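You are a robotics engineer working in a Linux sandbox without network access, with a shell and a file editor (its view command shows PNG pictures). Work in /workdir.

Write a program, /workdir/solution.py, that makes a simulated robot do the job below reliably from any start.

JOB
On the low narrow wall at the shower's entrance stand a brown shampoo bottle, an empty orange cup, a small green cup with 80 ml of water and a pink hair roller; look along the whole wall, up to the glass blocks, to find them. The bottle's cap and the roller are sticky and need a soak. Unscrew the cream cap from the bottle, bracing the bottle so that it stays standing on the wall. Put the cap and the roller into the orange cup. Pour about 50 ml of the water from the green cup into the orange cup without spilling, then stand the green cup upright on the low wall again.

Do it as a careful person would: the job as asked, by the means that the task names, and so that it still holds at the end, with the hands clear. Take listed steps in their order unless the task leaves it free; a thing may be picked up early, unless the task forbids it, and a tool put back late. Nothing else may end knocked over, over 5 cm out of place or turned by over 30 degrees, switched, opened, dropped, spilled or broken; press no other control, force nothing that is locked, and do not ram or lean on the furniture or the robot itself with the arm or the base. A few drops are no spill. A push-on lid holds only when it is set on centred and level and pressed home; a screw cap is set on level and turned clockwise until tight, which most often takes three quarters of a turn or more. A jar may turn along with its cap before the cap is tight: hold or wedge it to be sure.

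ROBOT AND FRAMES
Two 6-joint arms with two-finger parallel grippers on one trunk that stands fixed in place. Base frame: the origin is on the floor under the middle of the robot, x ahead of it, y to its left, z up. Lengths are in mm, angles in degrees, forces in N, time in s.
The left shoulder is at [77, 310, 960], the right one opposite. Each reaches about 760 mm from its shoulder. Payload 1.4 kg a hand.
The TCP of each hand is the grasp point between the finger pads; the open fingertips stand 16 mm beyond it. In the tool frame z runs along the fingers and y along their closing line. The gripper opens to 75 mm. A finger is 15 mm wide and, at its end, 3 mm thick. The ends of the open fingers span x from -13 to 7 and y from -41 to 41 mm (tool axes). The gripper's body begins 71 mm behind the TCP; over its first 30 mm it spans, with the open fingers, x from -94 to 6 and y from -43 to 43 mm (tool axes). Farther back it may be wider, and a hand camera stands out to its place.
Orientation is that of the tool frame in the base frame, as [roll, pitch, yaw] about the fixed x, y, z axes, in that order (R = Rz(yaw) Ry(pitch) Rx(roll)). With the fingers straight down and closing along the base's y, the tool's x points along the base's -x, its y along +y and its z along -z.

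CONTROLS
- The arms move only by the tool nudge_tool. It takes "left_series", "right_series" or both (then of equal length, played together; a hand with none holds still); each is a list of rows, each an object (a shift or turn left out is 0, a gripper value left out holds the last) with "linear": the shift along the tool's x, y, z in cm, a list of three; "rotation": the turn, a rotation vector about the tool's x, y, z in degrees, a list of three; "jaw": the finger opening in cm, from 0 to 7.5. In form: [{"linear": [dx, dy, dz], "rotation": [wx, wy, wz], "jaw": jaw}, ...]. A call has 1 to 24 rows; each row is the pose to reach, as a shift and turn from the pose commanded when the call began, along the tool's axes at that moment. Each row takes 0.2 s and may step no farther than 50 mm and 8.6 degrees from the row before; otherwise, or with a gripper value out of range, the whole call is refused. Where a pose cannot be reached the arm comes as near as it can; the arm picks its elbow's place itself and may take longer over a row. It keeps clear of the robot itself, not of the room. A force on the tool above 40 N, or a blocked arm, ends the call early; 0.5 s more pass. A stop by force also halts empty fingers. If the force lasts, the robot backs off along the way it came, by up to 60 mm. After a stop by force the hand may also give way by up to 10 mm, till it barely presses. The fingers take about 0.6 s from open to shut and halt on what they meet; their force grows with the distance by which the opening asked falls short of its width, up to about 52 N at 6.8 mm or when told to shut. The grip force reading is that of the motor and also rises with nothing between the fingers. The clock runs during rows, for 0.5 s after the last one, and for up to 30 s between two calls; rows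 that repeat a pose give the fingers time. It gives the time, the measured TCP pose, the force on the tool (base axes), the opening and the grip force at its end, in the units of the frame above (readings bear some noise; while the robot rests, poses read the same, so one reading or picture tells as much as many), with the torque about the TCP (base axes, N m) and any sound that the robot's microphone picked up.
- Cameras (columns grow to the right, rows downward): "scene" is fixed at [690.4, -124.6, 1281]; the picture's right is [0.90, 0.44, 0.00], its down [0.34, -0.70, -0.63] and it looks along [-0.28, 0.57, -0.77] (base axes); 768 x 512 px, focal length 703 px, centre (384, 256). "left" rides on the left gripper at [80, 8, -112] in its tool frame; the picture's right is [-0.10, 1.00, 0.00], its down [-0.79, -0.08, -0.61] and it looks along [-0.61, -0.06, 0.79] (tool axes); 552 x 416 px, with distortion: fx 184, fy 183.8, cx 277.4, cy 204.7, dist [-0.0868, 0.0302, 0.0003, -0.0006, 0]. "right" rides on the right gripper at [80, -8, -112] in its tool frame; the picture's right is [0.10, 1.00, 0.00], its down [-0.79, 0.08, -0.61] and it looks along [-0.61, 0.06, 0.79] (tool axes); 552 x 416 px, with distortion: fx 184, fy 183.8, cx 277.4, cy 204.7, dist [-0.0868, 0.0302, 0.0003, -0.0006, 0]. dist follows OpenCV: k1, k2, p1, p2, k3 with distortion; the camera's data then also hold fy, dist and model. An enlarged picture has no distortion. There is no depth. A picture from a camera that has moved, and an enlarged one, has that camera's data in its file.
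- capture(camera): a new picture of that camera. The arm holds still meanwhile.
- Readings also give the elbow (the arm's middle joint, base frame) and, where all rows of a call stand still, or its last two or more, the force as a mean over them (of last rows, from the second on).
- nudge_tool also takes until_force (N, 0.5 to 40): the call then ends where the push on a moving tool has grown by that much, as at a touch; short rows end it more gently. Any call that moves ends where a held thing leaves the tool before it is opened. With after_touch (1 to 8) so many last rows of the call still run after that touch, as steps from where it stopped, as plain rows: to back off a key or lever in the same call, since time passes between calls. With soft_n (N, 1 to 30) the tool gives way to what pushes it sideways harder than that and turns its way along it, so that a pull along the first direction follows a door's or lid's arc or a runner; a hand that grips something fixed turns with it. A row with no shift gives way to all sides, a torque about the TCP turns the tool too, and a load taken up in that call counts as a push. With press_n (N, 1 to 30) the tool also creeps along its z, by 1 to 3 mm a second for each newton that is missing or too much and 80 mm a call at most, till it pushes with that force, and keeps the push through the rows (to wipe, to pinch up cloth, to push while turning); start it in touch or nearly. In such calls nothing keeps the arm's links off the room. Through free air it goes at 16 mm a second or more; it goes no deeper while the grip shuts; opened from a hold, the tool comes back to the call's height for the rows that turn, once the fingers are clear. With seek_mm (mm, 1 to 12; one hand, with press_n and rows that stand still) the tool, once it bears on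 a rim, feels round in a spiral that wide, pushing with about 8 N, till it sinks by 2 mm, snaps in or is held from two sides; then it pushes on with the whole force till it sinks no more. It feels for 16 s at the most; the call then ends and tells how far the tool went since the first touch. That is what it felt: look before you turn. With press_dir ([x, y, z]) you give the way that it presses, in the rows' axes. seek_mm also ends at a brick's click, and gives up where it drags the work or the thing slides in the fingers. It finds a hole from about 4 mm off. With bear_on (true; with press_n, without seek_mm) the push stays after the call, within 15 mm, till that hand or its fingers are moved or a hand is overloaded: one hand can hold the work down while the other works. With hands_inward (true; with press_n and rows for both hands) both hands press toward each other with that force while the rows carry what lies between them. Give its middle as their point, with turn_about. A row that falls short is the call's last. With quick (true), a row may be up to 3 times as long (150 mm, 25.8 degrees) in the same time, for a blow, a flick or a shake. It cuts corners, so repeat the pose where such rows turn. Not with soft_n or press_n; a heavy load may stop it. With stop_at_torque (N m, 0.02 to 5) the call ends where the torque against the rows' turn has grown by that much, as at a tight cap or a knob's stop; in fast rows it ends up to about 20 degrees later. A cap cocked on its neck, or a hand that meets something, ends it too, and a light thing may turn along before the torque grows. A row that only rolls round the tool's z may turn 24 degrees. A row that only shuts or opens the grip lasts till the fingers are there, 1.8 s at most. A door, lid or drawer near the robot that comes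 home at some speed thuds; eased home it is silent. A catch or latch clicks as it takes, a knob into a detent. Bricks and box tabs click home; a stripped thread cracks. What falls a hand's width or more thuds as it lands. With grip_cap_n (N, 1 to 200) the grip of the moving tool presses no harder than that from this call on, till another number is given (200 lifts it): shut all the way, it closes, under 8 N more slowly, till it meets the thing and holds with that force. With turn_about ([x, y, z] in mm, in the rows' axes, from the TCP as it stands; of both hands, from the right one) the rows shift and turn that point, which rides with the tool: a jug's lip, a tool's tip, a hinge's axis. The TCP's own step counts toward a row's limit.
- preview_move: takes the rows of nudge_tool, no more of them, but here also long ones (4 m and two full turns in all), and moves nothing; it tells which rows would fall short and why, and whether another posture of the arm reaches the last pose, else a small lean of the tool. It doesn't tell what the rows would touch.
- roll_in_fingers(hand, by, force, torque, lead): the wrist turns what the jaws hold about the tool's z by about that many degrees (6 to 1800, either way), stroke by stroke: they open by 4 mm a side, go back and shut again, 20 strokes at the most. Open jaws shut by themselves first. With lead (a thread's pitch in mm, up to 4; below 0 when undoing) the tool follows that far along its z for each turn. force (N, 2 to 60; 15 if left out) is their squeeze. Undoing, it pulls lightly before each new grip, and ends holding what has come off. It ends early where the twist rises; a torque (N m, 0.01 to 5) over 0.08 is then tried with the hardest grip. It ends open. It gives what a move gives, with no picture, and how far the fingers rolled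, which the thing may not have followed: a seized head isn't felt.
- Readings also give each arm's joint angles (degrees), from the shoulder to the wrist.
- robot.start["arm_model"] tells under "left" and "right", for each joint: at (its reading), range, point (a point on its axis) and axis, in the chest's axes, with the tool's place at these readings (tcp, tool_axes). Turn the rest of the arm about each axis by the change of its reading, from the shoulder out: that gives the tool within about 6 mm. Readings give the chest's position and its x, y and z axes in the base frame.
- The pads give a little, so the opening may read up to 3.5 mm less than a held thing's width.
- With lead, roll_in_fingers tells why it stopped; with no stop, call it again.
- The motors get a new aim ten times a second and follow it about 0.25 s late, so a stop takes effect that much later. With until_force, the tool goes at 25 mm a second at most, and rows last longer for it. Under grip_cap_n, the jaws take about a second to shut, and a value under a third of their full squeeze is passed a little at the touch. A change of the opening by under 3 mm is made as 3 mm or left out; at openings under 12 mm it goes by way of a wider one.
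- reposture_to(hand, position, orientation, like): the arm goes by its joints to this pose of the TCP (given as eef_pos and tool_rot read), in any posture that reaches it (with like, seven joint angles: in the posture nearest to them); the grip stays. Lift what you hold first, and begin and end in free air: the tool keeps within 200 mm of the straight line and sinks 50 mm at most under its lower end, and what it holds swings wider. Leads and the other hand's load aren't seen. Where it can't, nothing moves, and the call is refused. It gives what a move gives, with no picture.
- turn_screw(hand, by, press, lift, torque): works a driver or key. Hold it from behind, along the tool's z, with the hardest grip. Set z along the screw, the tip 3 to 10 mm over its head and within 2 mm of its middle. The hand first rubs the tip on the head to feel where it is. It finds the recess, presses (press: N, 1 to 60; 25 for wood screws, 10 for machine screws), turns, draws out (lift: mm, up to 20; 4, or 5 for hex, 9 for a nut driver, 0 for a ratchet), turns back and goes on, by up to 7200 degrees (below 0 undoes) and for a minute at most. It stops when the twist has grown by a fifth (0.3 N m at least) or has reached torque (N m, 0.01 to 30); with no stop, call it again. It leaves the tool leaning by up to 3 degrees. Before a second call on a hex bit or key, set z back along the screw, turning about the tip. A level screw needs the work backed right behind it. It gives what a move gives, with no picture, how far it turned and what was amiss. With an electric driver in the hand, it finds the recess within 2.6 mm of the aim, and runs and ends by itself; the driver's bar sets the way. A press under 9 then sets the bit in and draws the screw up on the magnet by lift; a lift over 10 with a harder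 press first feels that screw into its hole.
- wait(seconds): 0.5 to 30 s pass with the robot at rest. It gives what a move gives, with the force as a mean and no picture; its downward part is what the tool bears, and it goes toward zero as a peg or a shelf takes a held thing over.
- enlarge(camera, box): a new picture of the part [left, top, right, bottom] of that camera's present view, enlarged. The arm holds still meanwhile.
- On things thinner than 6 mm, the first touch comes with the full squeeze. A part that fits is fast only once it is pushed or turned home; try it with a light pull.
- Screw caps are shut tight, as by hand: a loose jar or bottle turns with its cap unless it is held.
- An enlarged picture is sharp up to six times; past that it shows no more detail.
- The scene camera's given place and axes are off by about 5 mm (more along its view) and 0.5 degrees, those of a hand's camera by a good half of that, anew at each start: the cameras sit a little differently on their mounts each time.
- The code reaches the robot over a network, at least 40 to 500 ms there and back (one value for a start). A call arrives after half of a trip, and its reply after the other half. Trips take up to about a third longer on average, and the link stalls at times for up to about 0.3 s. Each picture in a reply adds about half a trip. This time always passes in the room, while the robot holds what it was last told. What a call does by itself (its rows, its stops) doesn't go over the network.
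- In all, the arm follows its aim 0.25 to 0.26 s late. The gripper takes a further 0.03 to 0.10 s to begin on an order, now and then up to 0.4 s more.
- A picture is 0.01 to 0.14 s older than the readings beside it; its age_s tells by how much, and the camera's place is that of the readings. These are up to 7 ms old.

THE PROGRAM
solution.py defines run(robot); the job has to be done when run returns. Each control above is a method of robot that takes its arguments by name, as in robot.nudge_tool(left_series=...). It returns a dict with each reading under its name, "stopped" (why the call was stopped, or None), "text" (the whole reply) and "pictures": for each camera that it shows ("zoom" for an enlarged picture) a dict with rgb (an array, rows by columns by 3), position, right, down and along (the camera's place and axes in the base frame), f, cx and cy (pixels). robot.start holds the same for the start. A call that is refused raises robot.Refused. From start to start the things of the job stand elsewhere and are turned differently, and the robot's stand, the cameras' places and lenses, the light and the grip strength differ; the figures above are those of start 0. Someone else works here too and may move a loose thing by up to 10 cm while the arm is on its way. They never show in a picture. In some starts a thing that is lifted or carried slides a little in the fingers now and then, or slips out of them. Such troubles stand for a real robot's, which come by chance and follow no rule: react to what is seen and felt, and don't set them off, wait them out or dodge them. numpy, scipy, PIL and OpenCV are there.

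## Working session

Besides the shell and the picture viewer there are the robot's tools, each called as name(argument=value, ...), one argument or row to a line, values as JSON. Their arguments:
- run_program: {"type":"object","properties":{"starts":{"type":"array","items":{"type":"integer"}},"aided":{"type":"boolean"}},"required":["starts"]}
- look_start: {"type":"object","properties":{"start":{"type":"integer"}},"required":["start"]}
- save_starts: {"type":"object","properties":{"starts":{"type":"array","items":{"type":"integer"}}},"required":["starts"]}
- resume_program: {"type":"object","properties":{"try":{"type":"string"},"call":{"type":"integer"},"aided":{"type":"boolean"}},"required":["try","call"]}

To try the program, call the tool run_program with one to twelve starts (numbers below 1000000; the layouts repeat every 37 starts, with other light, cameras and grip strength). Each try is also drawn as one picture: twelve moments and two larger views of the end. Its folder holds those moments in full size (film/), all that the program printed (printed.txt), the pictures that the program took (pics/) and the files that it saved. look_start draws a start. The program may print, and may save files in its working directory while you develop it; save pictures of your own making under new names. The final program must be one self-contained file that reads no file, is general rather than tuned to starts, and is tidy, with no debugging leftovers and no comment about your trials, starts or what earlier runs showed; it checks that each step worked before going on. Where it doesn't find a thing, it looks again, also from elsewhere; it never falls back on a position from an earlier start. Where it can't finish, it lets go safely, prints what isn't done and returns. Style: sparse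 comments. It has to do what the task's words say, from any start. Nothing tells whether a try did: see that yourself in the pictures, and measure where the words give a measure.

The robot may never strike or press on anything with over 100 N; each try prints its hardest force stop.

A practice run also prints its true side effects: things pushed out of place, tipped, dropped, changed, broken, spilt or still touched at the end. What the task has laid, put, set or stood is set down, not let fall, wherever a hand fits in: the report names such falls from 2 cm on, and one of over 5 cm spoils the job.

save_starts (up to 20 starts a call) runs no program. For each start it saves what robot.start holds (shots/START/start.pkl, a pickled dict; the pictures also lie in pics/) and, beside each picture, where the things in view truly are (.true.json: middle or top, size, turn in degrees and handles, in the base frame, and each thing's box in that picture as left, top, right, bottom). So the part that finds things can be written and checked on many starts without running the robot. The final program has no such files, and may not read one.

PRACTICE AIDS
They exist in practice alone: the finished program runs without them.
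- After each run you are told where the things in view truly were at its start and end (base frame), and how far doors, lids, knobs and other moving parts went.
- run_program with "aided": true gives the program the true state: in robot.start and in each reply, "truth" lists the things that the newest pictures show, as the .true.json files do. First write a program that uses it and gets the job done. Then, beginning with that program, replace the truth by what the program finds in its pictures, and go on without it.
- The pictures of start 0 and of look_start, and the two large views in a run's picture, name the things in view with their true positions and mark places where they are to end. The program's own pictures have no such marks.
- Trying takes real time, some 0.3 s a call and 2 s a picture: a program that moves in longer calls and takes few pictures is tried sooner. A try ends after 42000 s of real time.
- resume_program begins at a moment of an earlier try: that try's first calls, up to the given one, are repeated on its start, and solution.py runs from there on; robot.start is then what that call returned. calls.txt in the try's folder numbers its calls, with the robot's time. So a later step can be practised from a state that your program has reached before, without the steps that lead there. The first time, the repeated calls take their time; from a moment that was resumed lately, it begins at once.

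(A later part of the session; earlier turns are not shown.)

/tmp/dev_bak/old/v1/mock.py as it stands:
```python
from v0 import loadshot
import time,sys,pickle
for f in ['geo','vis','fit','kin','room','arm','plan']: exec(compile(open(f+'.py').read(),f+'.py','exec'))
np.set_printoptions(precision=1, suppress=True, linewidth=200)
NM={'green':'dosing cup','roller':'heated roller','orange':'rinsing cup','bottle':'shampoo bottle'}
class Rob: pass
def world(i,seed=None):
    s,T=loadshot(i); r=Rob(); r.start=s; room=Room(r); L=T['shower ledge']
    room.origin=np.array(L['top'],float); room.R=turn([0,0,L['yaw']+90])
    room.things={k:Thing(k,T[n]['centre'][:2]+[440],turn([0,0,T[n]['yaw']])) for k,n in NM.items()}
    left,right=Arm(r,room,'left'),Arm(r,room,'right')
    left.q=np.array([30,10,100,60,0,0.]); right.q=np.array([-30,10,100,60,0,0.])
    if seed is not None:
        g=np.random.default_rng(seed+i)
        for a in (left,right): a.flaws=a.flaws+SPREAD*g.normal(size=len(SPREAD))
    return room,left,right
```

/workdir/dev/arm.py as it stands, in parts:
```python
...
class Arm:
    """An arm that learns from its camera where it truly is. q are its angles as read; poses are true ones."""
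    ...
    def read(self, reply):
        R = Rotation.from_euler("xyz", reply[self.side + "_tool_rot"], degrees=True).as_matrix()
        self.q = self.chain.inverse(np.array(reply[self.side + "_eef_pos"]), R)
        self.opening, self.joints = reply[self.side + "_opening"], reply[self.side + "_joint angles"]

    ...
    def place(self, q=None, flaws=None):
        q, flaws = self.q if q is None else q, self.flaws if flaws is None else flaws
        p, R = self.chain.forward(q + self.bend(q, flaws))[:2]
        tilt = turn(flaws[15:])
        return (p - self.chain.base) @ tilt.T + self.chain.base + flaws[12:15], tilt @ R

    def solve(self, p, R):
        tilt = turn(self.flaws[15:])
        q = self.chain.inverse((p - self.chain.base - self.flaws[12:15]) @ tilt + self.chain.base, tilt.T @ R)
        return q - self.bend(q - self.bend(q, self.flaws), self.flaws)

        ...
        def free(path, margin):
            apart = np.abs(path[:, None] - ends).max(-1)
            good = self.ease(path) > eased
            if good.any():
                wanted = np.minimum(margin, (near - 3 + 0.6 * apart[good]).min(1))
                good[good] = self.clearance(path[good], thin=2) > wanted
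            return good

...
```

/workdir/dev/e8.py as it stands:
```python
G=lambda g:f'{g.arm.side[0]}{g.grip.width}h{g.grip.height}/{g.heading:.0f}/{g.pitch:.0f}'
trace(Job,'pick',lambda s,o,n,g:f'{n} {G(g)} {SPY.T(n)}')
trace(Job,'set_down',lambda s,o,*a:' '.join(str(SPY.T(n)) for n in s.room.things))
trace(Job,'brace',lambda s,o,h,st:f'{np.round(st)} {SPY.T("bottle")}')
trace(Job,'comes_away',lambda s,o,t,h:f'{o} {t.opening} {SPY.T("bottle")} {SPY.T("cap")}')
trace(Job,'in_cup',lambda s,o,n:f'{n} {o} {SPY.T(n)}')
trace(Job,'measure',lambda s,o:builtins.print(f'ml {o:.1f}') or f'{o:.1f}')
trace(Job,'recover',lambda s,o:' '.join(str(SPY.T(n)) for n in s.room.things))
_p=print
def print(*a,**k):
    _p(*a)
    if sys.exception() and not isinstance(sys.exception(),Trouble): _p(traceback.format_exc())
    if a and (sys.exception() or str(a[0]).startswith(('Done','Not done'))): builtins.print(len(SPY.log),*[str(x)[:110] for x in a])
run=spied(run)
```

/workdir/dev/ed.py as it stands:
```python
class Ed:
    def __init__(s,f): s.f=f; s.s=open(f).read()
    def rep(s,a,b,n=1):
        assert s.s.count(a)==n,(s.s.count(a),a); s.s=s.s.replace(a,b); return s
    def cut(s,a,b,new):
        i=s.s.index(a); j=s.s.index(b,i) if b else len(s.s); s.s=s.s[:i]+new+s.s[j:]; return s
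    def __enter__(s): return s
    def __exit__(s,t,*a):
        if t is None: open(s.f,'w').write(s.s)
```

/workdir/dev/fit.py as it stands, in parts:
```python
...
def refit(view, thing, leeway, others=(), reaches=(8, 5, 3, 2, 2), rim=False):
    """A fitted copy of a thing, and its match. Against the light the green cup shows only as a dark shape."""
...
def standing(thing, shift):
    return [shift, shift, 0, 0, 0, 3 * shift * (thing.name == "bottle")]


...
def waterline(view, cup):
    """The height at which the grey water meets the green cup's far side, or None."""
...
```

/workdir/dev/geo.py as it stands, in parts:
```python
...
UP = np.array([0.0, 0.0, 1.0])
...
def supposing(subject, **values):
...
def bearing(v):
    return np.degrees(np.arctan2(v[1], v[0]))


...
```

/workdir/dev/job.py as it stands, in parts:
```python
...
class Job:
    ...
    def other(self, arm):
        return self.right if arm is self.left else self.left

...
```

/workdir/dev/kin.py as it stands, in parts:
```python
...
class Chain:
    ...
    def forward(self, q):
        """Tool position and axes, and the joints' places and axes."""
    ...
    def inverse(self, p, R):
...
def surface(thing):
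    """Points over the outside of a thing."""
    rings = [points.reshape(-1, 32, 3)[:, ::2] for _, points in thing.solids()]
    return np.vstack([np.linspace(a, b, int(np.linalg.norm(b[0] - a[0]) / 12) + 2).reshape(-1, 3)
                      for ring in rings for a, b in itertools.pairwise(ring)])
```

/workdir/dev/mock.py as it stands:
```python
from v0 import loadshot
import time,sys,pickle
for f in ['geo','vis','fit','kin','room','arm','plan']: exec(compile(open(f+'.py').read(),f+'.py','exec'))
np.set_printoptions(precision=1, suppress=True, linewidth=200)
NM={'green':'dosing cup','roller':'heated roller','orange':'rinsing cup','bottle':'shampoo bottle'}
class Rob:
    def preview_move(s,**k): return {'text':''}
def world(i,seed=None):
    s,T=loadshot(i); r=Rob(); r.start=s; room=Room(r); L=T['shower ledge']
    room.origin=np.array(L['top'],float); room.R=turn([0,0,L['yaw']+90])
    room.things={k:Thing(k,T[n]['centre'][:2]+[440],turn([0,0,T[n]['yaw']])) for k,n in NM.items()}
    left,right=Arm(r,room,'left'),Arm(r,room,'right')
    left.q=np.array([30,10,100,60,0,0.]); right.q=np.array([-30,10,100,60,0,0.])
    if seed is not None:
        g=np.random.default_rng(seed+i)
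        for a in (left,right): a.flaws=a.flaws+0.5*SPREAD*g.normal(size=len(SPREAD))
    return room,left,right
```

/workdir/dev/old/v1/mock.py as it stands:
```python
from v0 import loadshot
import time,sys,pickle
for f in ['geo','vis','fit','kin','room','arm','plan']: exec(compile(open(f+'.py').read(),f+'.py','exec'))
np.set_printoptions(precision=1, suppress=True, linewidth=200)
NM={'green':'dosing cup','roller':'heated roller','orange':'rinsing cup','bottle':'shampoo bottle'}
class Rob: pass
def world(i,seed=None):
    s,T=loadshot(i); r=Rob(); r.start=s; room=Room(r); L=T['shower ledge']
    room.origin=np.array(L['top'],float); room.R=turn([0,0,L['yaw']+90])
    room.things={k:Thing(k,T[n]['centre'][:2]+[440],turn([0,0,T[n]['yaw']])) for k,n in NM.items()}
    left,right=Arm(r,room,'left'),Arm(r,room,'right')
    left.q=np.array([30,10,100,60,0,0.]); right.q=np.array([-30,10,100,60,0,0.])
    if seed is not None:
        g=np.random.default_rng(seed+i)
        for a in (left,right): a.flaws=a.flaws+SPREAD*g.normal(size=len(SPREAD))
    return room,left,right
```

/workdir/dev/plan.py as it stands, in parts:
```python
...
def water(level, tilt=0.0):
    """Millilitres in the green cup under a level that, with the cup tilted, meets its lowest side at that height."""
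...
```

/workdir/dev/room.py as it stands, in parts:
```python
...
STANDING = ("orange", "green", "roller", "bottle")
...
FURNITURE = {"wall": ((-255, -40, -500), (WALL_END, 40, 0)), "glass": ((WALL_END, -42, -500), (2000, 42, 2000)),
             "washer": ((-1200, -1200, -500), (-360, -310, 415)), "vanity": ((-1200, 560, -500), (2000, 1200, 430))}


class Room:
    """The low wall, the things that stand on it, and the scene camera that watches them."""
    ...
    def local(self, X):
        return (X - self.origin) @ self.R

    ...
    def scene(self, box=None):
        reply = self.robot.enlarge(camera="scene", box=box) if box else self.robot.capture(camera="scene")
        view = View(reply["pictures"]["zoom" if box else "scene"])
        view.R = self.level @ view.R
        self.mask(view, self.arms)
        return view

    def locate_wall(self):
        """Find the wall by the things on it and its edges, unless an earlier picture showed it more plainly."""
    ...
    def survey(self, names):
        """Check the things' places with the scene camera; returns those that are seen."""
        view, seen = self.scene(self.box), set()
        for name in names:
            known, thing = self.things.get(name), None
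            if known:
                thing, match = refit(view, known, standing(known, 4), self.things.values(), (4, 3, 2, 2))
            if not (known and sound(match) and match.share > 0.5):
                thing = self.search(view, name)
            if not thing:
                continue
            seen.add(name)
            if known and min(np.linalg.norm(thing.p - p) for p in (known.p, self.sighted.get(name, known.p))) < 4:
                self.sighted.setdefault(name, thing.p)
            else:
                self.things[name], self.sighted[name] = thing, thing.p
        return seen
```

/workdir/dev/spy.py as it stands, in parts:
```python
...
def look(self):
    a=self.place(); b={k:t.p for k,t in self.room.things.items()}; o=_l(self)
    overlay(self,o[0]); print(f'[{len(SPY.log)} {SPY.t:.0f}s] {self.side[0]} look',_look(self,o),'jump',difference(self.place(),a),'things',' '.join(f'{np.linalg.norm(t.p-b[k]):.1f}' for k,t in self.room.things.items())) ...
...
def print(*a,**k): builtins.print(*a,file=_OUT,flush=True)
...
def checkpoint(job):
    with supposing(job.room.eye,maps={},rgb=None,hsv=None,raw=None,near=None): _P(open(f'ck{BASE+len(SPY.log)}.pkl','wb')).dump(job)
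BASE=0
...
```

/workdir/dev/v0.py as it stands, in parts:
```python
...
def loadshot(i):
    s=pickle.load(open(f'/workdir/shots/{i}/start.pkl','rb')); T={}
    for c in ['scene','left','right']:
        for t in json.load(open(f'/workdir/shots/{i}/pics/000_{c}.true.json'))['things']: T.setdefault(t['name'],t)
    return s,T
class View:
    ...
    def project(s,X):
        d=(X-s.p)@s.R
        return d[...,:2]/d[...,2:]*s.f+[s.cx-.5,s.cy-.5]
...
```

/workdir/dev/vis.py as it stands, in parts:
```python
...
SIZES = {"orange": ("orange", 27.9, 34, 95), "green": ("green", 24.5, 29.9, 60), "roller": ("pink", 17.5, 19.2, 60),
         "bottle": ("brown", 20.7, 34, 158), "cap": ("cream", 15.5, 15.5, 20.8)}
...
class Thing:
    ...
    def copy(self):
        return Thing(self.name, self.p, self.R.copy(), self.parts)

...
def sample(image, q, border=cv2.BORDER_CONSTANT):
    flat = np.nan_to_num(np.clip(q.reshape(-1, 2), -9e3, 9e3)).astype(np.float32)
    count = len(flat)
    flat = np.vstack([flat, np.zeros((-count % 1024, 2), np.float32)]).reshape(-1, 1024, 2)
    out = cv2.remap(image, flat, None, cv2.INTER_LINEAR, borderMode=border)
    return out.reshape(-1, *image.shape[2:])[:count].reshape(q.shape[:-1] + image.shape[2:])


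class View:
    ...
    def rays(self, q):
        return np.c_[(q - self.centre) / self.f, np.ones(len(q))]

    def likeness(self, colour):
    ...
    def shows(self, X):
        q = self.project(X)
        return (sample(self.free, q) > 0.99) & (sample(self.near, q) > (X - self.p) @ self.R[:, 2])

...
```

View /tmp/p.png

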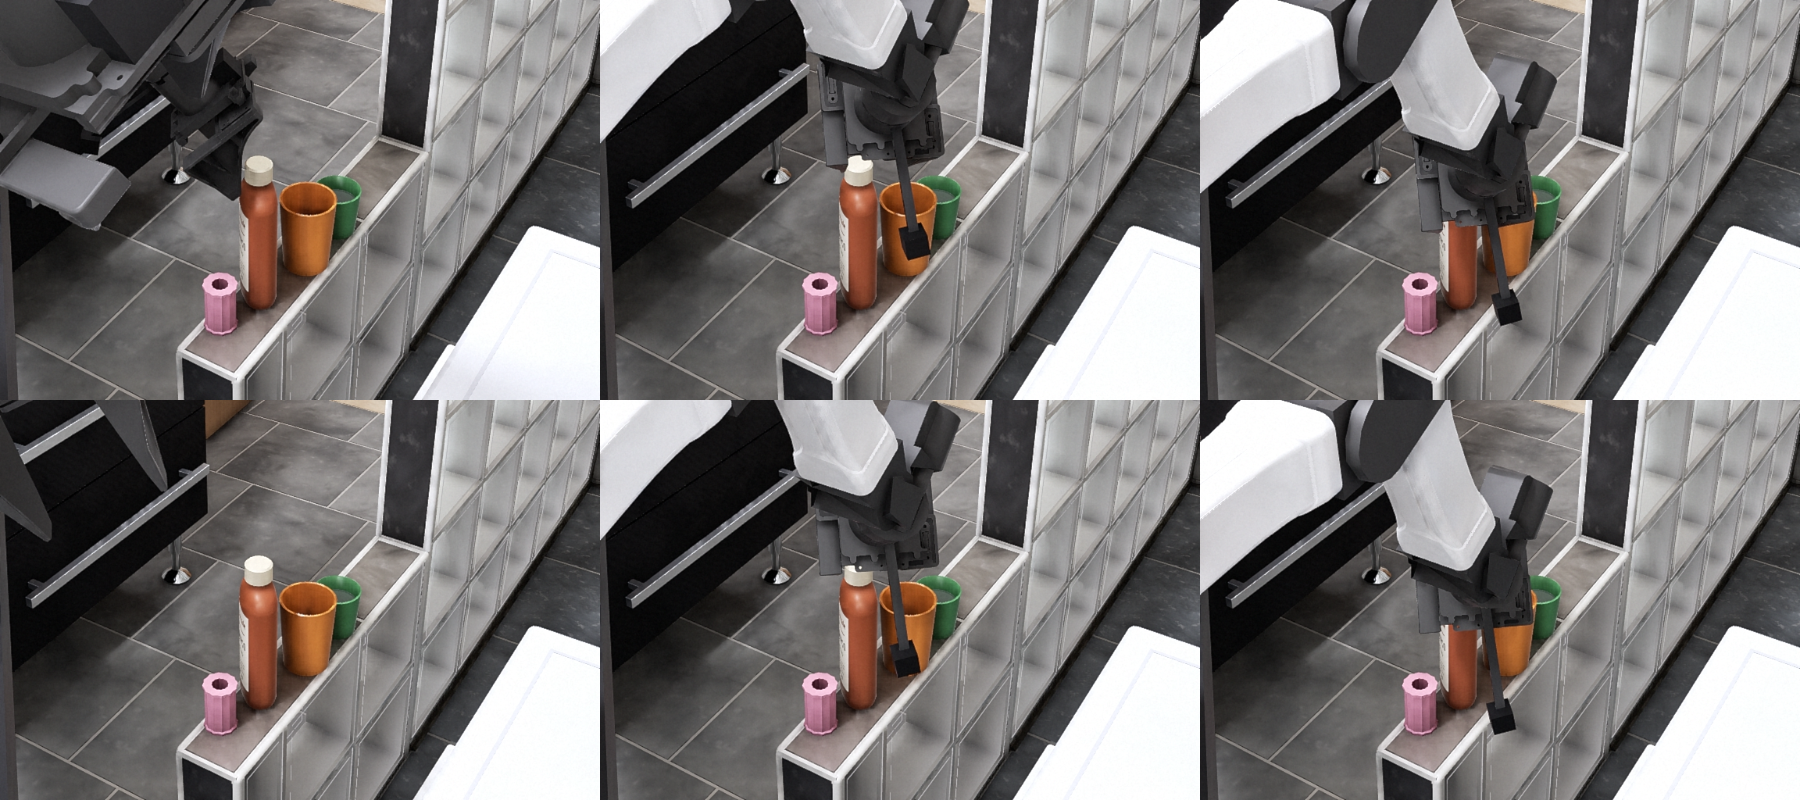

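```bash
cd /workdir/dev; sed -n 1,125p fit.py
```

```text
Match = collections.namedtuple("Match", "share hits total")


def fit(view, things, leeway, others=(), camera=None, reaches=(8, 5, 3, 2, 2)):
    """Move the things, and the camera if its covariance is given, till the outlines lie on the edges.

    leeway holds for each thing how far it may shift (mm) and turn (degrees).
    Returns for each thing how much of its outline matches, and the camera's remaining covariance.
    """
    size = 6 * len(things) + 6
    prior = np.diag(np.r_[np.full(6, 1e8), 1 / np.maximum(np.ravel(leeway), 1e-4) ** 2])
    if camera is not None:
        prior[:6, :6] = np.linalg.inv(camera)
    moved = np.zeros(size)
    for reach in reaches:
        H, g, matches = prior.copy(), -prior @ moved, []
        for i, thing in enumerate(things):
            hits = total = 0
            scale = view.f / np.linalg.norm(thing.p + 40 * UP - view.p)
            for colour, X, normals in view.outline(thing, [*things, *others]):
                offset, found = view.edges(colour, X, normals, max(reach, reach * scale))
                d = (X - view.p) @ view.R
                slope = np.c_[normals, -(normals * d[:, :2]).sum(1) / d[:, 2]] * view.f / d[:, 2:] @ view.R.T
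                J = np.zeros((len(X), size))
                J[:, :6] = -np.c_[slope, np.radians(np.cross(X - view.p, slope))]
                J[:, 6 * i + 6:6 * i + 12] = np.c_[slope, np.radians(np.cross(X - thing.p, slope))]
                noise = 0.35 + 0.3 * scale
                w = found / (1 + (offset / (noise * reach / 1.5)) ** 2) / noise ** 2 / 3
                H += J.T @ (J * w[:, None])
                g += J.T @ (w * offset)
                hits, total = hits + int(np.sum(found & (np.abs(offset) < 2 * noise))), total + len(X)
            matches.append(Match(hits / max(total, 1), hits, total))
        step = np.linalg.solve(H, g)
        moved += step
        for body, change in zip([view, *things], step.reshape(-1, 6)):
            body.p, body.R = body.p + change[:3], turn(change[3:]) @ body.R
    return matches, np.linalg.inv(H)[:6, :6]


def sound(match):
    return match.share > 0.55 and match.hits >= 18 or match.share > 0.36 and match.hits >= 26


def refit(view, thing, leeway, others=(), reaches=(8, 5, 3, 2, 2), rim=False):
    """A fitted copy of a thing, and its match. Against the light the green cup shows only as a dark shape."""
    rim = rim and thing.name == "green" and (view.p - thing.p) @ thing.R[:, 2] > 85
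    fitted = Thing(thing.name, thing.p, thing.R, thing.parts + (GREEN_RIM if rim else []))
    (match,), _ = fit(view, [fitted], [leeway], others, reaches=reaches)
    if thing.name == "green" and not sound(match):
        shape = Thing(thing.name, thing.p, thing.R, [("dark", points) for _, points in thing.parts])
        (shape_match,), _ = fit(view, [shape], [leeway], others, reaches=reaches)
        if shape_match.share > 0.6:
            fitted, match = shape, shape_match
    return Thing(thing.name, fitted.p, fitted.R, thing.parts), match


def standing(thing, shift):
    return [shift, shift, 0, 0, 0, 3 * shift * (thing.name == "bottle")]


def resemblance(view, name, spots):
    """How much the picture looks like that thing standing at each of the spots."""
    colour, narrow, wide, height = SIZES[name]
    side = unit(np.cross(UP, spots - view.p))[:, None]
    rise = np.array([0.05, 0.25, 0.5, 0.85, 0.93])[:, None] * height * UP
    like = view.likeness(colour)
    seen = lambda across: sample(like, view.project(spots[:, None] + rise + across * side))
    inside = sum(seen(k * narrow) for k in (-0.85, -0.4, 0.4, 0.85)) / 4
    if name == "bottle":
        inside[:, 1:3] = inside[:, [0, 3]]
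    score = (inside - 0.4 * (seen(wide + 7) + seen(-wide - 7))).mean(1)
    if name == "bottle":
        score += 0.2 * sample(view.likeness("cream"), view.project(spots + 178 * UP)) * (inside.mean(1) > 0.1)
    return score


def find(view, model, spots, others, least=0.5):
    """The best match for a thing among the spots, or None if it has no more than that share of its outline."""
    score = resemblance(view, model.name, spots)
    best, best_share = None, least
    for _ in range(4):
        k = score.argmax()
        if score[k] < 0.12 or best_share > 0.8:
            break
        score[np.linalg.norm(spots - spots[k], axis=1) < 25] = 0
        for yaw in range(-60, 91, 30) if model.name == "bottle" else [0]:
            thing = model.copy()
            thing.p, thing.R = spots[k].copy(), turn(yaw * UP) @ thing.R
            (match,), _ = fit(view, [thing], [standing(thing, 20)], others, reaches=(12, 8, 5, 3, 2, 2))
            if sound(match) and match.share > best_share:
                best, best_share = thing, match.share
    return best


def waterline(view, cup):
    """The height at which the grey water meets the green cup's far side, or None."""
    heights = np.arange(3, 58, 0.25)
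    away = aim(bearing(cup.p - view.p) + np.arange(-20, 21, 5), 0)[..., 2]
    X = cup.p + heights[:, None, None] * UP + (23.3 + 0.09 * heights)[:, None, None] * away
    at_rim = X + (view.p - X) * (cup.p[2] + 60 - X[..., 2:]) / (view.p[2] - X[..., 2:])
    open_to_view = np.linalg.norm((at_rim - cup.p)[..., :2], axis=-1).max(1) < 26
    heights, X = heights[open_to_view], X[open_to_view]
    saturation = np.median(sample(view.hsv[..., 1], view.project(X)), axis=1)
    rise = saturation[8:] - saturation[:-8]
    k = rise.argmax()
    if rise[k] < 0.15 or not view.shows(X[k:k + 9]).all():
        return None
    return np.interp((saturation[k] + saturation[k + 8]) / 2, np.sort(saturation[k:k + 9]), heights[k:k + 9])


def shows_inside(view, cup, name):
    """Whether the roller, or the cap as a pale patch on the floor, shows in the orange cup from right above."""
    disc = grid(np.arange(-24, 25), np.arange(-24, 25), [24])
    q = view.project(cup.p + disc[np.hypot(*disc[:, :2].T) < 24])
    _, saturation, value = sample(view.hsv, q).T
    like = sample(view.likeness("pink"), q) if name == "roller" else (saturation < 0.52) & (value > 30)
    return like.mean() > 0.15


def roller_top(view, cup):
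    """How far off the orange cup's axis the roller's upper end shows from right above: a bright ring round a hole."""
    spots = grid(np.arange(-36, 37), np.arange(-36, 37), [0])
    radius = np.hypot(*spots[:, :2].T).reshape(73, 73)
    bright = sample(view.likeness("pink") * view.hsv[..., 2], view.project(cup.p + 90 * UP + spots)).reshape(73, 73)
    score = cv2.filter2D(bright, -1, (radius < 18) - 2.0 * (radius < 8))
```

```bash
cd /workdir/dev; cat > pours.py <<'P'
import sys,glob,json
for f in ['geo','vis','fit','kin','room','arm','plan']: exec(compile(open(f+'.py').read(),f+'.py','exec'))
def load(f):
    j=json.load(open(f[:-3]+'json')); j['rgb']=cv2.imread(f)[...,::-1]; return View(j)
rows=[]
for d in sorted(glob.glob(f'/workdir/runs/{sys.argv[1]}_*')):
    eye=np.array(json.load(open(d+'/pics/000_scene.json'))['position']); out=[]; ims=[]
    for f in sorted(glob.glob(d+'/pics/*zoom.png')):
        j=json.load(open(f[:-3]+'json'))
        if np.linalg.norm(j['position']-eye)<1 and j['f']>3500:
            v=load(f); h,w=v.free.shape; r=v.R@v.rays(np.array([[w/2,h/2]]))[0]; p=v.p+r*(470-v.p[2])/r[2]-30*UP
            c=Thing('green',p); c,m=refit(v,c,standing(c,10),(),(12,8,5,3,2,1,1)); l=waterline(v,c)
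            out.append(round(water(l),1) if l else None); ims.append(cv2.resize(cv2.imread(f)[:,w//2-h//2:w//2+h//2],(180,180)))
    print(d[-12:],out,len(out)>1 and out[0] and out[-1] and round(out[0]-out[-1],1))
    if ims: rows.append(np.vstack([ims[0],ims[-1]]))
cv2.imwrite('/tmp/p.png',np.hstack(rows))
ends=[cv2.resize(cv2.imread(f)[600:,20:620],(450,300)) for f in sorted(glob.glob(f'/workdir/runs/{sys.argv[1]}_*/film.png'))]
ends+=[0*ends[0]]*(-len(ends)%4)
cv2.imwrite('/tmp/q.png',np.vstack([np.hstack(ends[i:i+4]) for i in range(0,len(ends),4)]))
P
python3 pours.py 060
```

```text
060_start201 [np.float64(63.1), np.float64(12.4)] 50.7
060_start205 [np.float64(63.1), None] None
060_start222 [] False
060_start227 [np.float64(61.1), np.float64(10.4)] 50.7
060_start231 [np.float64(62.1), np.float64(17.3)] 44.8
060_start236 [np.float64(60.2), np.float64(5.3)] 54.9
060_start244 [np.float64(62.6), np.float64(14.4)] 48.2
060_start251 [np.float64(63.6), None] None
060_start255 [np.float64(63.1), np.float64(14.8)] 48.3
060_start256 [np.float64(62.1), np.float64(13.2)] 48.9
```

View /tmp/p.png

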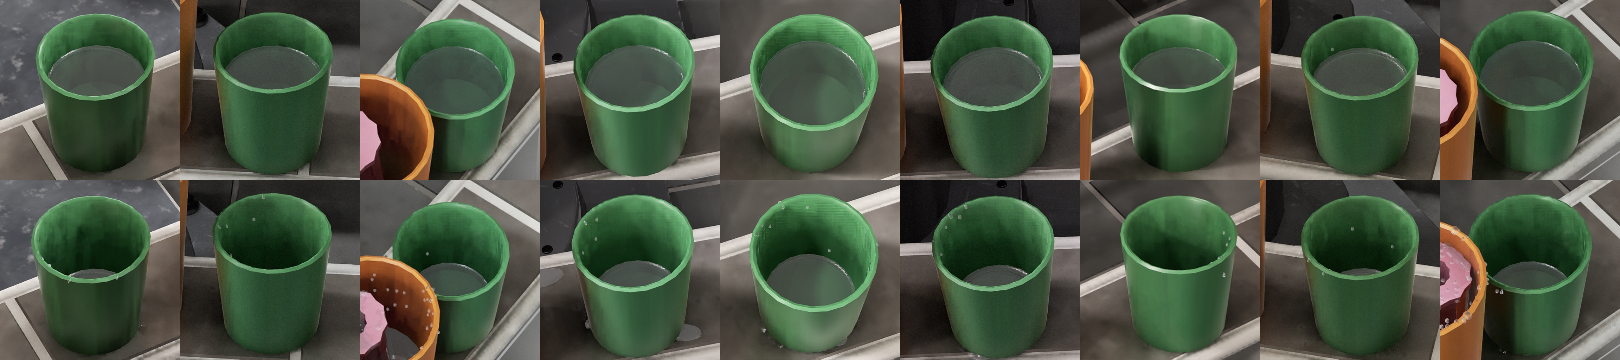

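View /tmp/q.png

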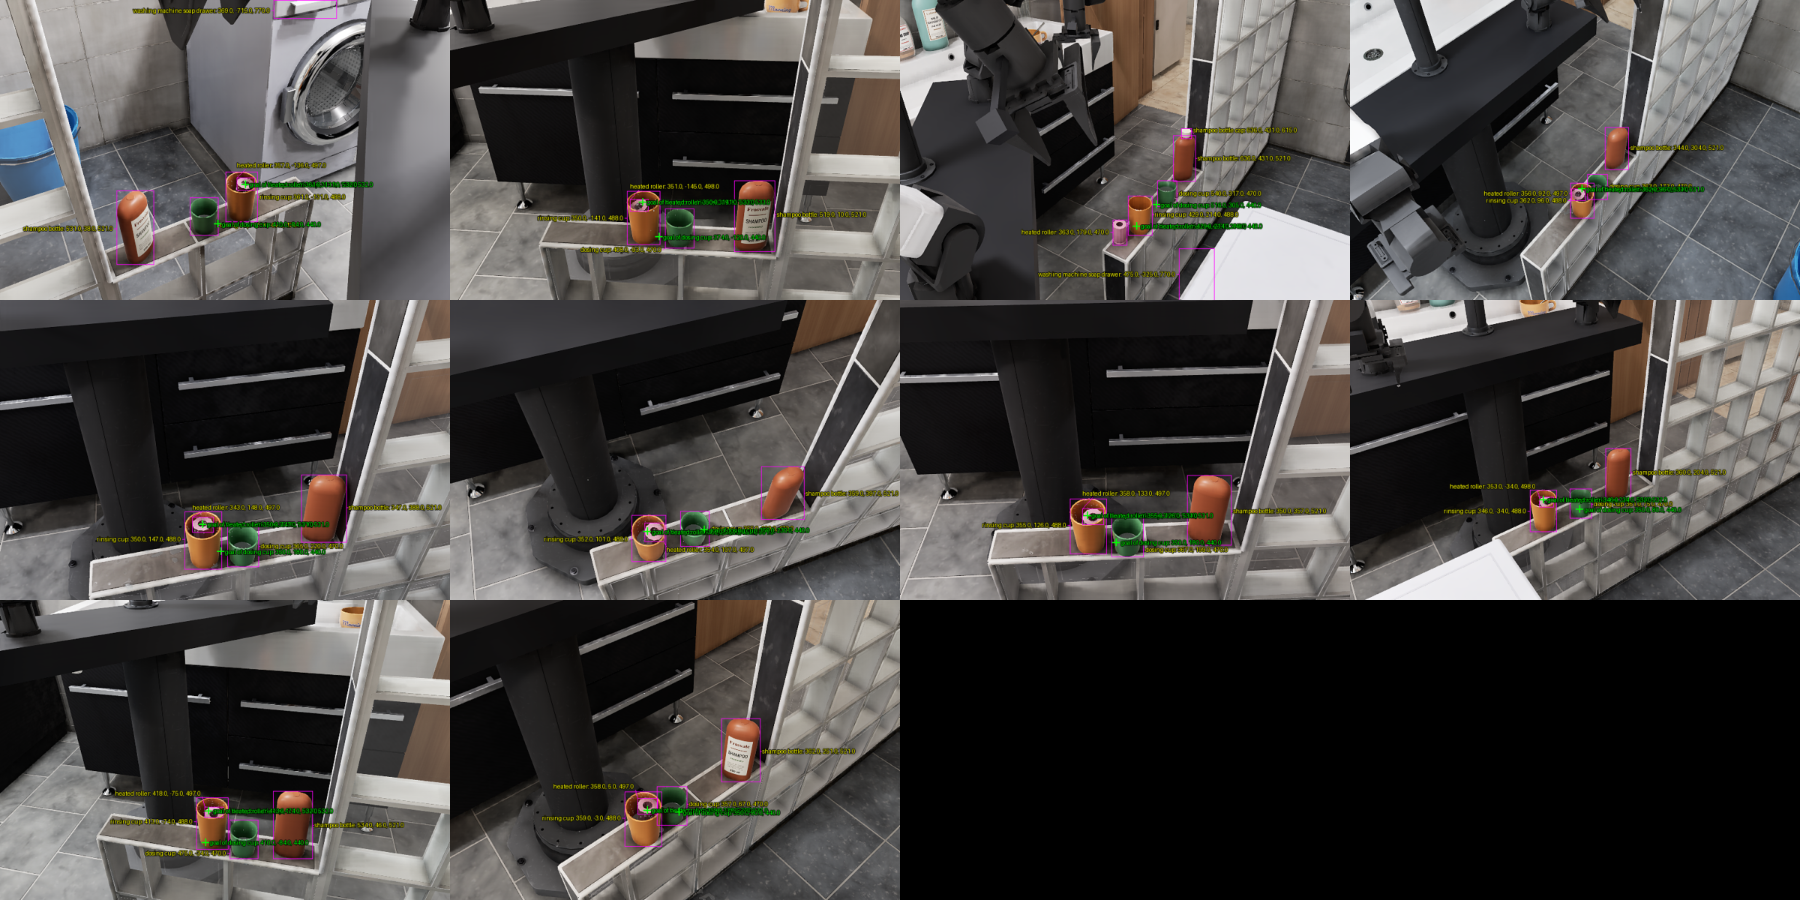

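```bash
cd /workdir/dev; python3 - <<'P'
import glob,cv2,json,numpy as np
def zooms(r):
    d=f'/workdir/runs/060_start{r}'; eye=np.array(json.load(open(d+'/pics/000_scene.json'))['position'])
    return [(f,json.load(open(f[:-3]+'json')),eye) for f in sorted(glob.glob(d+'/pics/*zoom.png'))]
ims=[]
for r in 231,236,227:
    f=[f for f,j,e in zooms(r) if np.linalg.norm(j['position']-e)<1 and j['f']>3500][-1]; ims.append(cv2.resize(cv2.imread(f),(600,400)))
for r in 205,251:
    f,j=[(f,j) for f,j,e in zooms(r) if np.linalg.norm(j['position']-e)>1 and j['f']>400][-1]; print(f,j); ims.append(cv2.resize(cv2.imread(f),(600,400)))
f=[f for f,j,e in zooms(231) if np.linalg.norm(j['position']-e)<1][-1]; ims.append(cv2.resize(cv2.imread(f),(600,400)))
cv2.imwrite('/tmp/p.png',np.vstack([np.hstack(ims[:3]),np.hstack(ims[3:])]))
import sys
for f in ['geo','vis','fit','kin','room','arm','plan']: exec(compile(open(f+'.py').read(),f+'.py','exec'))
def load(f):
    j=json.load(open(f[:-3]+'json')); j['rgb']=cv2.imread(f)[...,::-1]; return View(j)
for r in 205,251:
    f,j=[(f,j) for f,j,e in zooms(r) if np.linalg.norm(j['position']-e)>1 and j['f']>400][-1]
    v=load(f); h,w=v.free.shape; ray=v.R@v.rays(np.array([[w/2,h/2]]))[0]; p=v.p+ray*(470-v.p[2])/ray[2]-30*UP
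    c=Thing('green',p); c,m=refit(v,c,[15,15,15,3,3,0],(),(15,12,8,5,3,2,1,1)); l=waterline(v,c); print(r,m,l and water(l))
P
```

```text
/workdir/runs/060_start205/pics/522_zoom.png {'position': [436.4, 64.8, 738.7], 'right': [0.9893, -0.1432, -0.0286], 'down': [-0.0587, -0.57, 0.8195], 'along': [-0.1336, -0.8091, -0.5723], 'f': 1228.7, 'cx': 319.9, 'cy': 765.0, 'age_s': 0.034}
/workdir/runs/060_start251/pics/444_zoom.png {'position': [339.1, 228.7, 732.3], 'right': [0.9967, 0.0819, -0.0035], 'down': [0.0583, -0.6776, 0.7331], 'along': [0.0577, -0.7309, -0.68], 'f': 1387.2, 'cx': 267.1, 'cy': 566.0, 'age_s': 0.107}
205 Match(share=0.5233644859813084, hits=56, total=107) 12.417395485692829
251 Match(share=0.5728155339805825, hits=59, total=103) 14.023328648725643
```

View /tmp/p.png

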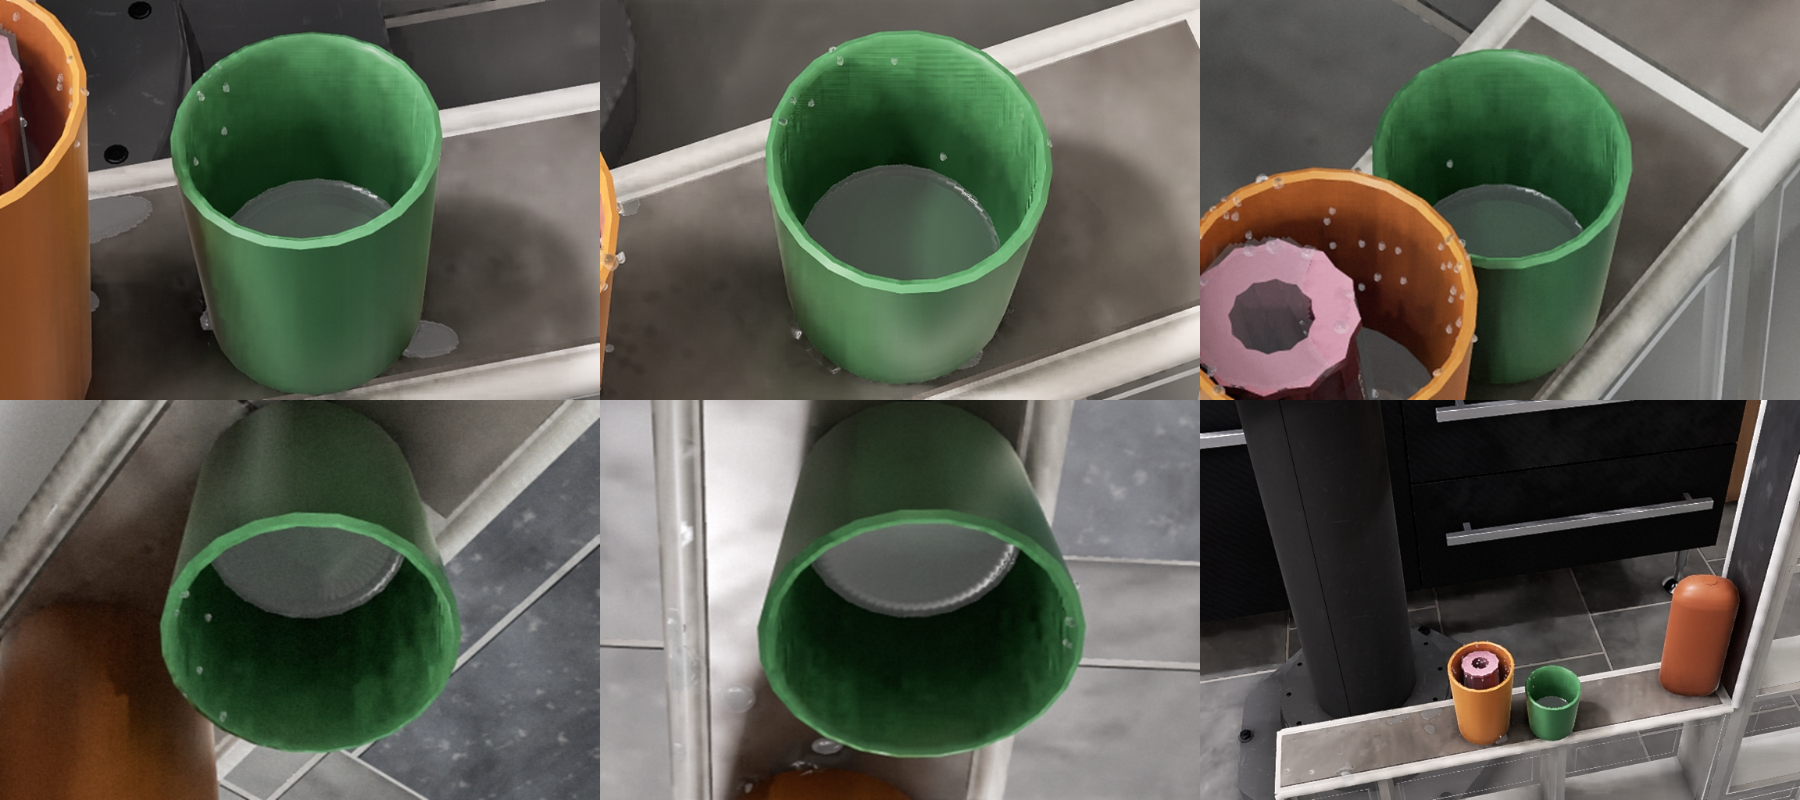

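```bash
cd /workdir/dev; cat > /tmp/e.py <<'P'
from ed import Ed
with Ed('fit.py') as e:
    e.rep('''def waterline(view, cup):''','''def nothing_new(view, before, things):
    """Whether a fixed camera sees less of the things' places than it did before, and no change in what it sees."""
    X = np.vstack([surface(thing) for thing in things])
    now, then = view.shows(X), before.shows(X)
    if now.sum() >= then.sum() or not (now & then).any():
        return False
    new, old = (sample(v.likeness(SIZES[things[0].name][0]), v.project(X[now & then])) for v in (view, before))
    return np.abs(new - old).mean() < 0.06


def waterline(view, cup):''')
with Ed('room.py') as e:
    e.rep('''"vanity": ((-1200, 560, -500), (2000, 1200, 430))}
''','''"vanity": ((-1200, 560, -500), (2000, 1200, 430))}

Sighting = collections.namedtuple("Sighting", "p view")
''')
    e.cut('''            if known and min(np.linalg.norm(thing.p - p)''',None,'''            last = self.sighted.get(name)
            if known and last and nothing_new(view, last.view, (known, thing)):
                continue
            if known and min(np.linalg.norm(thing.p - other.p) for other in (known, last or known)) < 4:
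                self.sighted[name] = Sighting((last or thing).p, view)
            else:
                self.things[name], self.sighted[name] = thing, Sighting(thing.p, view)
        return seen
''')
with Ed('e8.py') as e:
    e.rep("    with supposing(job.room.eye,maps={},rgb=None,hsv=None,raw=None,near=None):","    with supposing(job.room.eye,maps={},rgb=None,hsv=None,raw=None,near=None), supposing(job.room,sighted={}):")
P
PYTHONPATH=. python3 /tmp/e.py; grep -n "sighted" *.py | grep -v "^t_\|^e[0-9]"; cat > t_222.py <<'P'
import sys,glob,json,time
for f in ['geo','vis','fit','kin','room','arm','plan']: exec(compile(open(f+'.py').read(),f+'.py','exec'))
np.set_printoptions(precision=1,suppress=True)
d='/workdir/runs/060_start222/pics/'
def pic(f):
    j=json.load(open(d+f+'.json')); j['rgb']=cv2.imread(d+f+'.png')[...,::-1]; return j
class Rb:
    cur=None
    def capture(s,camera): return {'pictures':{'scene':pic(sorted(f[len(d):-4] for f in glob.glob(d+'*scene.png'))[-1])}}
    def enlarge(s,**k): return {'pictures':{'zoom':pic(s.cur)}}
class Rm(Room):
    poly=None
    def mask(s,view,arms):
        if s.poly is not None: cv2.fillPoly(view.near,[(np.array(s.poly)*1.28).astype(np.int32)],300.0)
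def fresh():
    r=Rb(); room=Rm(r); room.locate_wall(); r.cur='277_zoom'; room.survey(STANDING); return r,room
class A: parked=False
r,room=fresh(); room.arms=[A]; base=dict(room.things); bs=dict(room.sighted)
print({k:room.local(t.p) for k,t in base.items()},bearing(base['bottle'].R[:,0]))
nn=nothing_new
for on in 0,1:
  nothing_new=nn if on else (lambda *a:False)
  for f in '270_zoom','286_zoom','303_zoom':
    for y in 228,240,252,264,276:
        room.things,room.sighted=dict(base),dict(bs); r.cur=f
        room.poly=[(0,0),(370,0),(370,150),(342,170),(345,y),(340,335),(288,335),(285,y),(205,y),(190,130),(0,170)]
        seen=room.survey(STANDING); b=room.things['bottle']
        print(on,f,y,'bottle' in seen,(b.p-base['bottle'].p)[:2],round(bearing(b.R[:,0])),end=' | ')
    print()
P
python3 t_222.py
```

```text
job.py:191:        self.room.sighted.pop(name, None)
job.py:420:        self.room.things, self.room.sighted = {}, {}
room.py:17:        self.things, self.sighted = {}, {}
room.py:92:            last = self.sighted.get(name)
room.py:96:                self.sighted[name] = Sighting((last or thing).p, view)
room.py:98:                self.things[name], self.sighted[name] = thing, Sighting(thing.p, view)
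{'orange': array([-47.9,  -7.1,  -0. ]), 'green': array([28.5, -6.8, -0. ]), 'roller': array([-194.,   22.,   -0.]), 'bottle': array([-124.8,   14.6,   -0. ])} 84.50471754735477
0 270_zoom 228 True [0. 0.] 85 | 0 270_zoom 240 True [0. 0.] 85 | 0 270_zoom 252 True [0. 0.] 85 | 0 270_zoom 264 True [0. 0.] 85 | 0 270_zoom 276 True [0. 0.] 85 | 
0 286_zoom 228 True [0. 0.] 85 | 0 286_zoom 240 True [0. 0.] 85 | 0 286_zoom 252 True [0. 0.] 85 | 0 286_zoom 264 True [0. 0.] 85 | 0 286_zoom 276 True [0. 0.] 85 | 
0 303_zoom 228 True [0. 0.] 85 | 0 303_zoom 240 True [0. 0.] 85 | 0 303_zoom 252 True [0. 0.] 85 | 0 303_zoom 264 True [0. 0.] 85 | 0 303_zoom 276 True [0. 0.] 85 | 
1 270_zoom 228 True [0. 0.] 85 | 1 270_zoom 240 True [0. 0.] 85 | 1 270_zoom 252 True [0. 0.] 85 | 1 270_zoom 264 True [0. 0.] 85 | 1 270_zoom 276 True [0. 0.] 85 | 
1 286_zoom 228 True [0. 0.] 85 | 1 286_zoom 240 True [0. 0.] 85 | 1 286_zoom 252 True [0. 0.] 85 | 1 286_zoom 264 True [0. 0.] 85 | 1 286_zoom 276 True [0. 0.] 85 | 
1 303_zoom 228 True [0. 0.] 85 | 1 303_zoom 240 True [0. 0.] 85 | 1 303_zoom 252 True [0. 0.] 85 | 1 303_zoom 264 True [0. 0.] 85 | 1 303_zoom 276 True [0. 0.] 85 | Traceback (most recent call last):
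  File "/tmp/e.py", line 30, in <module>
    e.rep("    with supposing(job.room.eye,maps={},rgb=None,hsv=None,raw=None,near=None):","    with supposing(job.room.eye,maps={},rgb=None,hsv=None,raw=None,near=None), supposing(job.room,sighted={}):")
    ~~~~~^^^^^^^^^^^^^^^^^^^^^^^^^^^^^^^^^^^^^^^^^^^^^^^^^^^^^^^^^^^^^^^^^^^^^^^^^^^^^^^^^^^^^^^^^^^^^^^^^^^^^^^^^^^^^^^^^^^^^^^^^^^^^^^^^^^^^^^^^^^^^^^^^^^^^^^^^^^^^^^^^^^^^^^^^^^^^^^^^^^^^^^^^^^^^^^^^^^
  File "/workdir/dev/ed.py", line 4, in rep
    assert s.s.count(a)==n,(s.s.count(a),a); s.s=s.s.replace(a,b); return s
           ^^^^^^^^^^^^^^^
AssertionError: (0, '    with supposing(job.room.eye,maps={},rgb=None,hsv=None,raw=None,near=None):')
```

```bash
cd /workdir/dev; sed -i 's/with supposing(job.room.eye,maps={},rgb=None,hsv=None,raw=None,near=None):/with supposing(job.room.eye,maps={},rgb=None,hsv=None,raw=None,near=None), supposing(job.room,sighted={}):/' spy.py; cat > t_222.py <<'P'
from mock import *
import glob,json
d='/workdir/runs/060_start222/pics/'
def pic(f):
    j=json.load(open(d+f+'.json')); j['rgb']=cv2.imread(d+f+'.png')[...,::-1]; return j
s,T=loadshot(0)
class Rb:
    start=s; cur=None
    def capture(s,camera): return {'pictures':{'scene':pic(sorted(f[len(d):-4] for f in glob.glob(d+'*scene.png'))[-1])}}
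    def enlarge(s,**k): return {'pictures':{'zoom':pic(s.cur)}}
r=Rb(); room=Room(r); room.locate_wall(); r.cur='277_zoom'; room.survey(STANDING)
arm=Arm(r,room,'right'); v=View(s['pictures']['right']); p,R=arm.chain.forward(arm.q)[:2]; off,ax=(v.p-p)@R,R.T@v.R
def at(f):
    v=View(pic(f)); R=v.R@ax.T; return arm.chain.inverse(v.p-R@off,R)
import mock
B=lambda:(room.local(room.things['bottle'].p)[:2],round(bearing(room.things['bottle'].R[:,0])))
print(B())
for f in '267_zoom','283_zoom','300_zoom','267_zoom':
    arm.q=at(f); r.cur=f; keep=dict(room.things); m=arm.look()[1]; print(f,arm.q,{k:(round(x.share,2),x.hits) for k,x in m.items()},B())
base=dict(room.things); bs=dict(room.sighted); nn=mock.nothing_new
for on in 0,1:
  mock.nothing_new=nn if on else (lambda *a:False)
  for f,g in ('267_zoom','270_zoom'),('283_zoom','286_zoom'):
    for h in 60,75,90,105,120:
        room.things,room.sighted=dict(base),dict(bs); p,R=arm.place(at(f)); arm.q=arm.solve(p-h*UP,R); r.cur=g
        seen=room.survey(STANDING); print(on,g,h,'bottle' in seen,*B(),end=' | ')
        if h==90:
            v=room.scene(room.box); im=v.raw[...,::-1].copy(); im[v.near<9e3]//=2; cv2.imwrite('/tmp/p.png',np.hstack([im,cv2.resize(cv2.imread(d+f+'.png'),(678,512))]))
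    print()
P
python3 t_222.py
```

```text
(array([-124.8,   14.6]), 85)
267_zoom [ 46.7  71.   75.6  -9.7  29.5 -33.6] {'orange': (0.92, 71), 'green': (0.82, 28), 'roller': (0.95, 40), 'bottle': (0.76, 93)} (array([-124.5,   14.8]), 87)
283_zoom [ 46.4  69.9  83.5 -22.5  30.8 -30.4] {'orange': (0.89, 74), 'green': (0.81, 26), 'roller': (0.94, 32), 'bottle': (0.71, 79)} (array([-123.8,   16. ]), 91)
300_zoom [ 46.5  70.1  82.7 -21.4  30.4 -30.6] {'orange': (0.89, 73), 'green': (0.78, 25), 'roller': (0.94, 33), 'bottle': (0.69, 78)} (array([-123.2,   16.5]), 92)
267_zoom [ 46.7  71.   75.6  -9.7  29.5 -33.6] {'orange': (0.92, 71), 'green': (0.8, 28), 'roller': (0.93, 38), 'bottle': (0.81, 101)} (array([-123.6,   16.2]), 92)
0 270_zoom 60 False [-123.6   16.2] 92 | 0 270_zoom 75 True [-123.6   16.2] 92 | 0 270_zoom 90 True [-123.6   16.2] 92 | 0 270_zoom 105 True [-123.6   16.2] 92 | 0 270_zoom 120 False [-123.6   16.2] 92 | 
0 286_zoom 60 True [-106.3   14.3] 70 | 0 286_zoom 75 False [-123.6   16.2] 92 | 0 286_zoom 90 False [-123.6   16.2] 92 | 0 286_zoom 105 False [-123.6   16.2] 92 | 0 286_zoom 120 False [-123.6   16.2] 92 | 
1 270_zoom 60 False [-123.6   16.2] 92 | 1 270_zoom 75 True [-123.6   16.2] 92 | 1 270_zoom 90 True [-123.6   16.2] 92 | 1 270_zoom 105 True [-123.6   16.2] 92 | 1 270_zoom 120 False [-123.6   16.2] 92 | 
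1 286_zoom 60 True [-123.6   16.2] 92 | 1 286_zoom 75 False [-123.6   16.2] 92 | 1 286_zoom 90 False [-123.6   16.2] 92 | 1 286_zoom 105 False [-123.6   16.2] 92 | 1 286_zoom 120 False [-123.6   16.2] 92 | 
```

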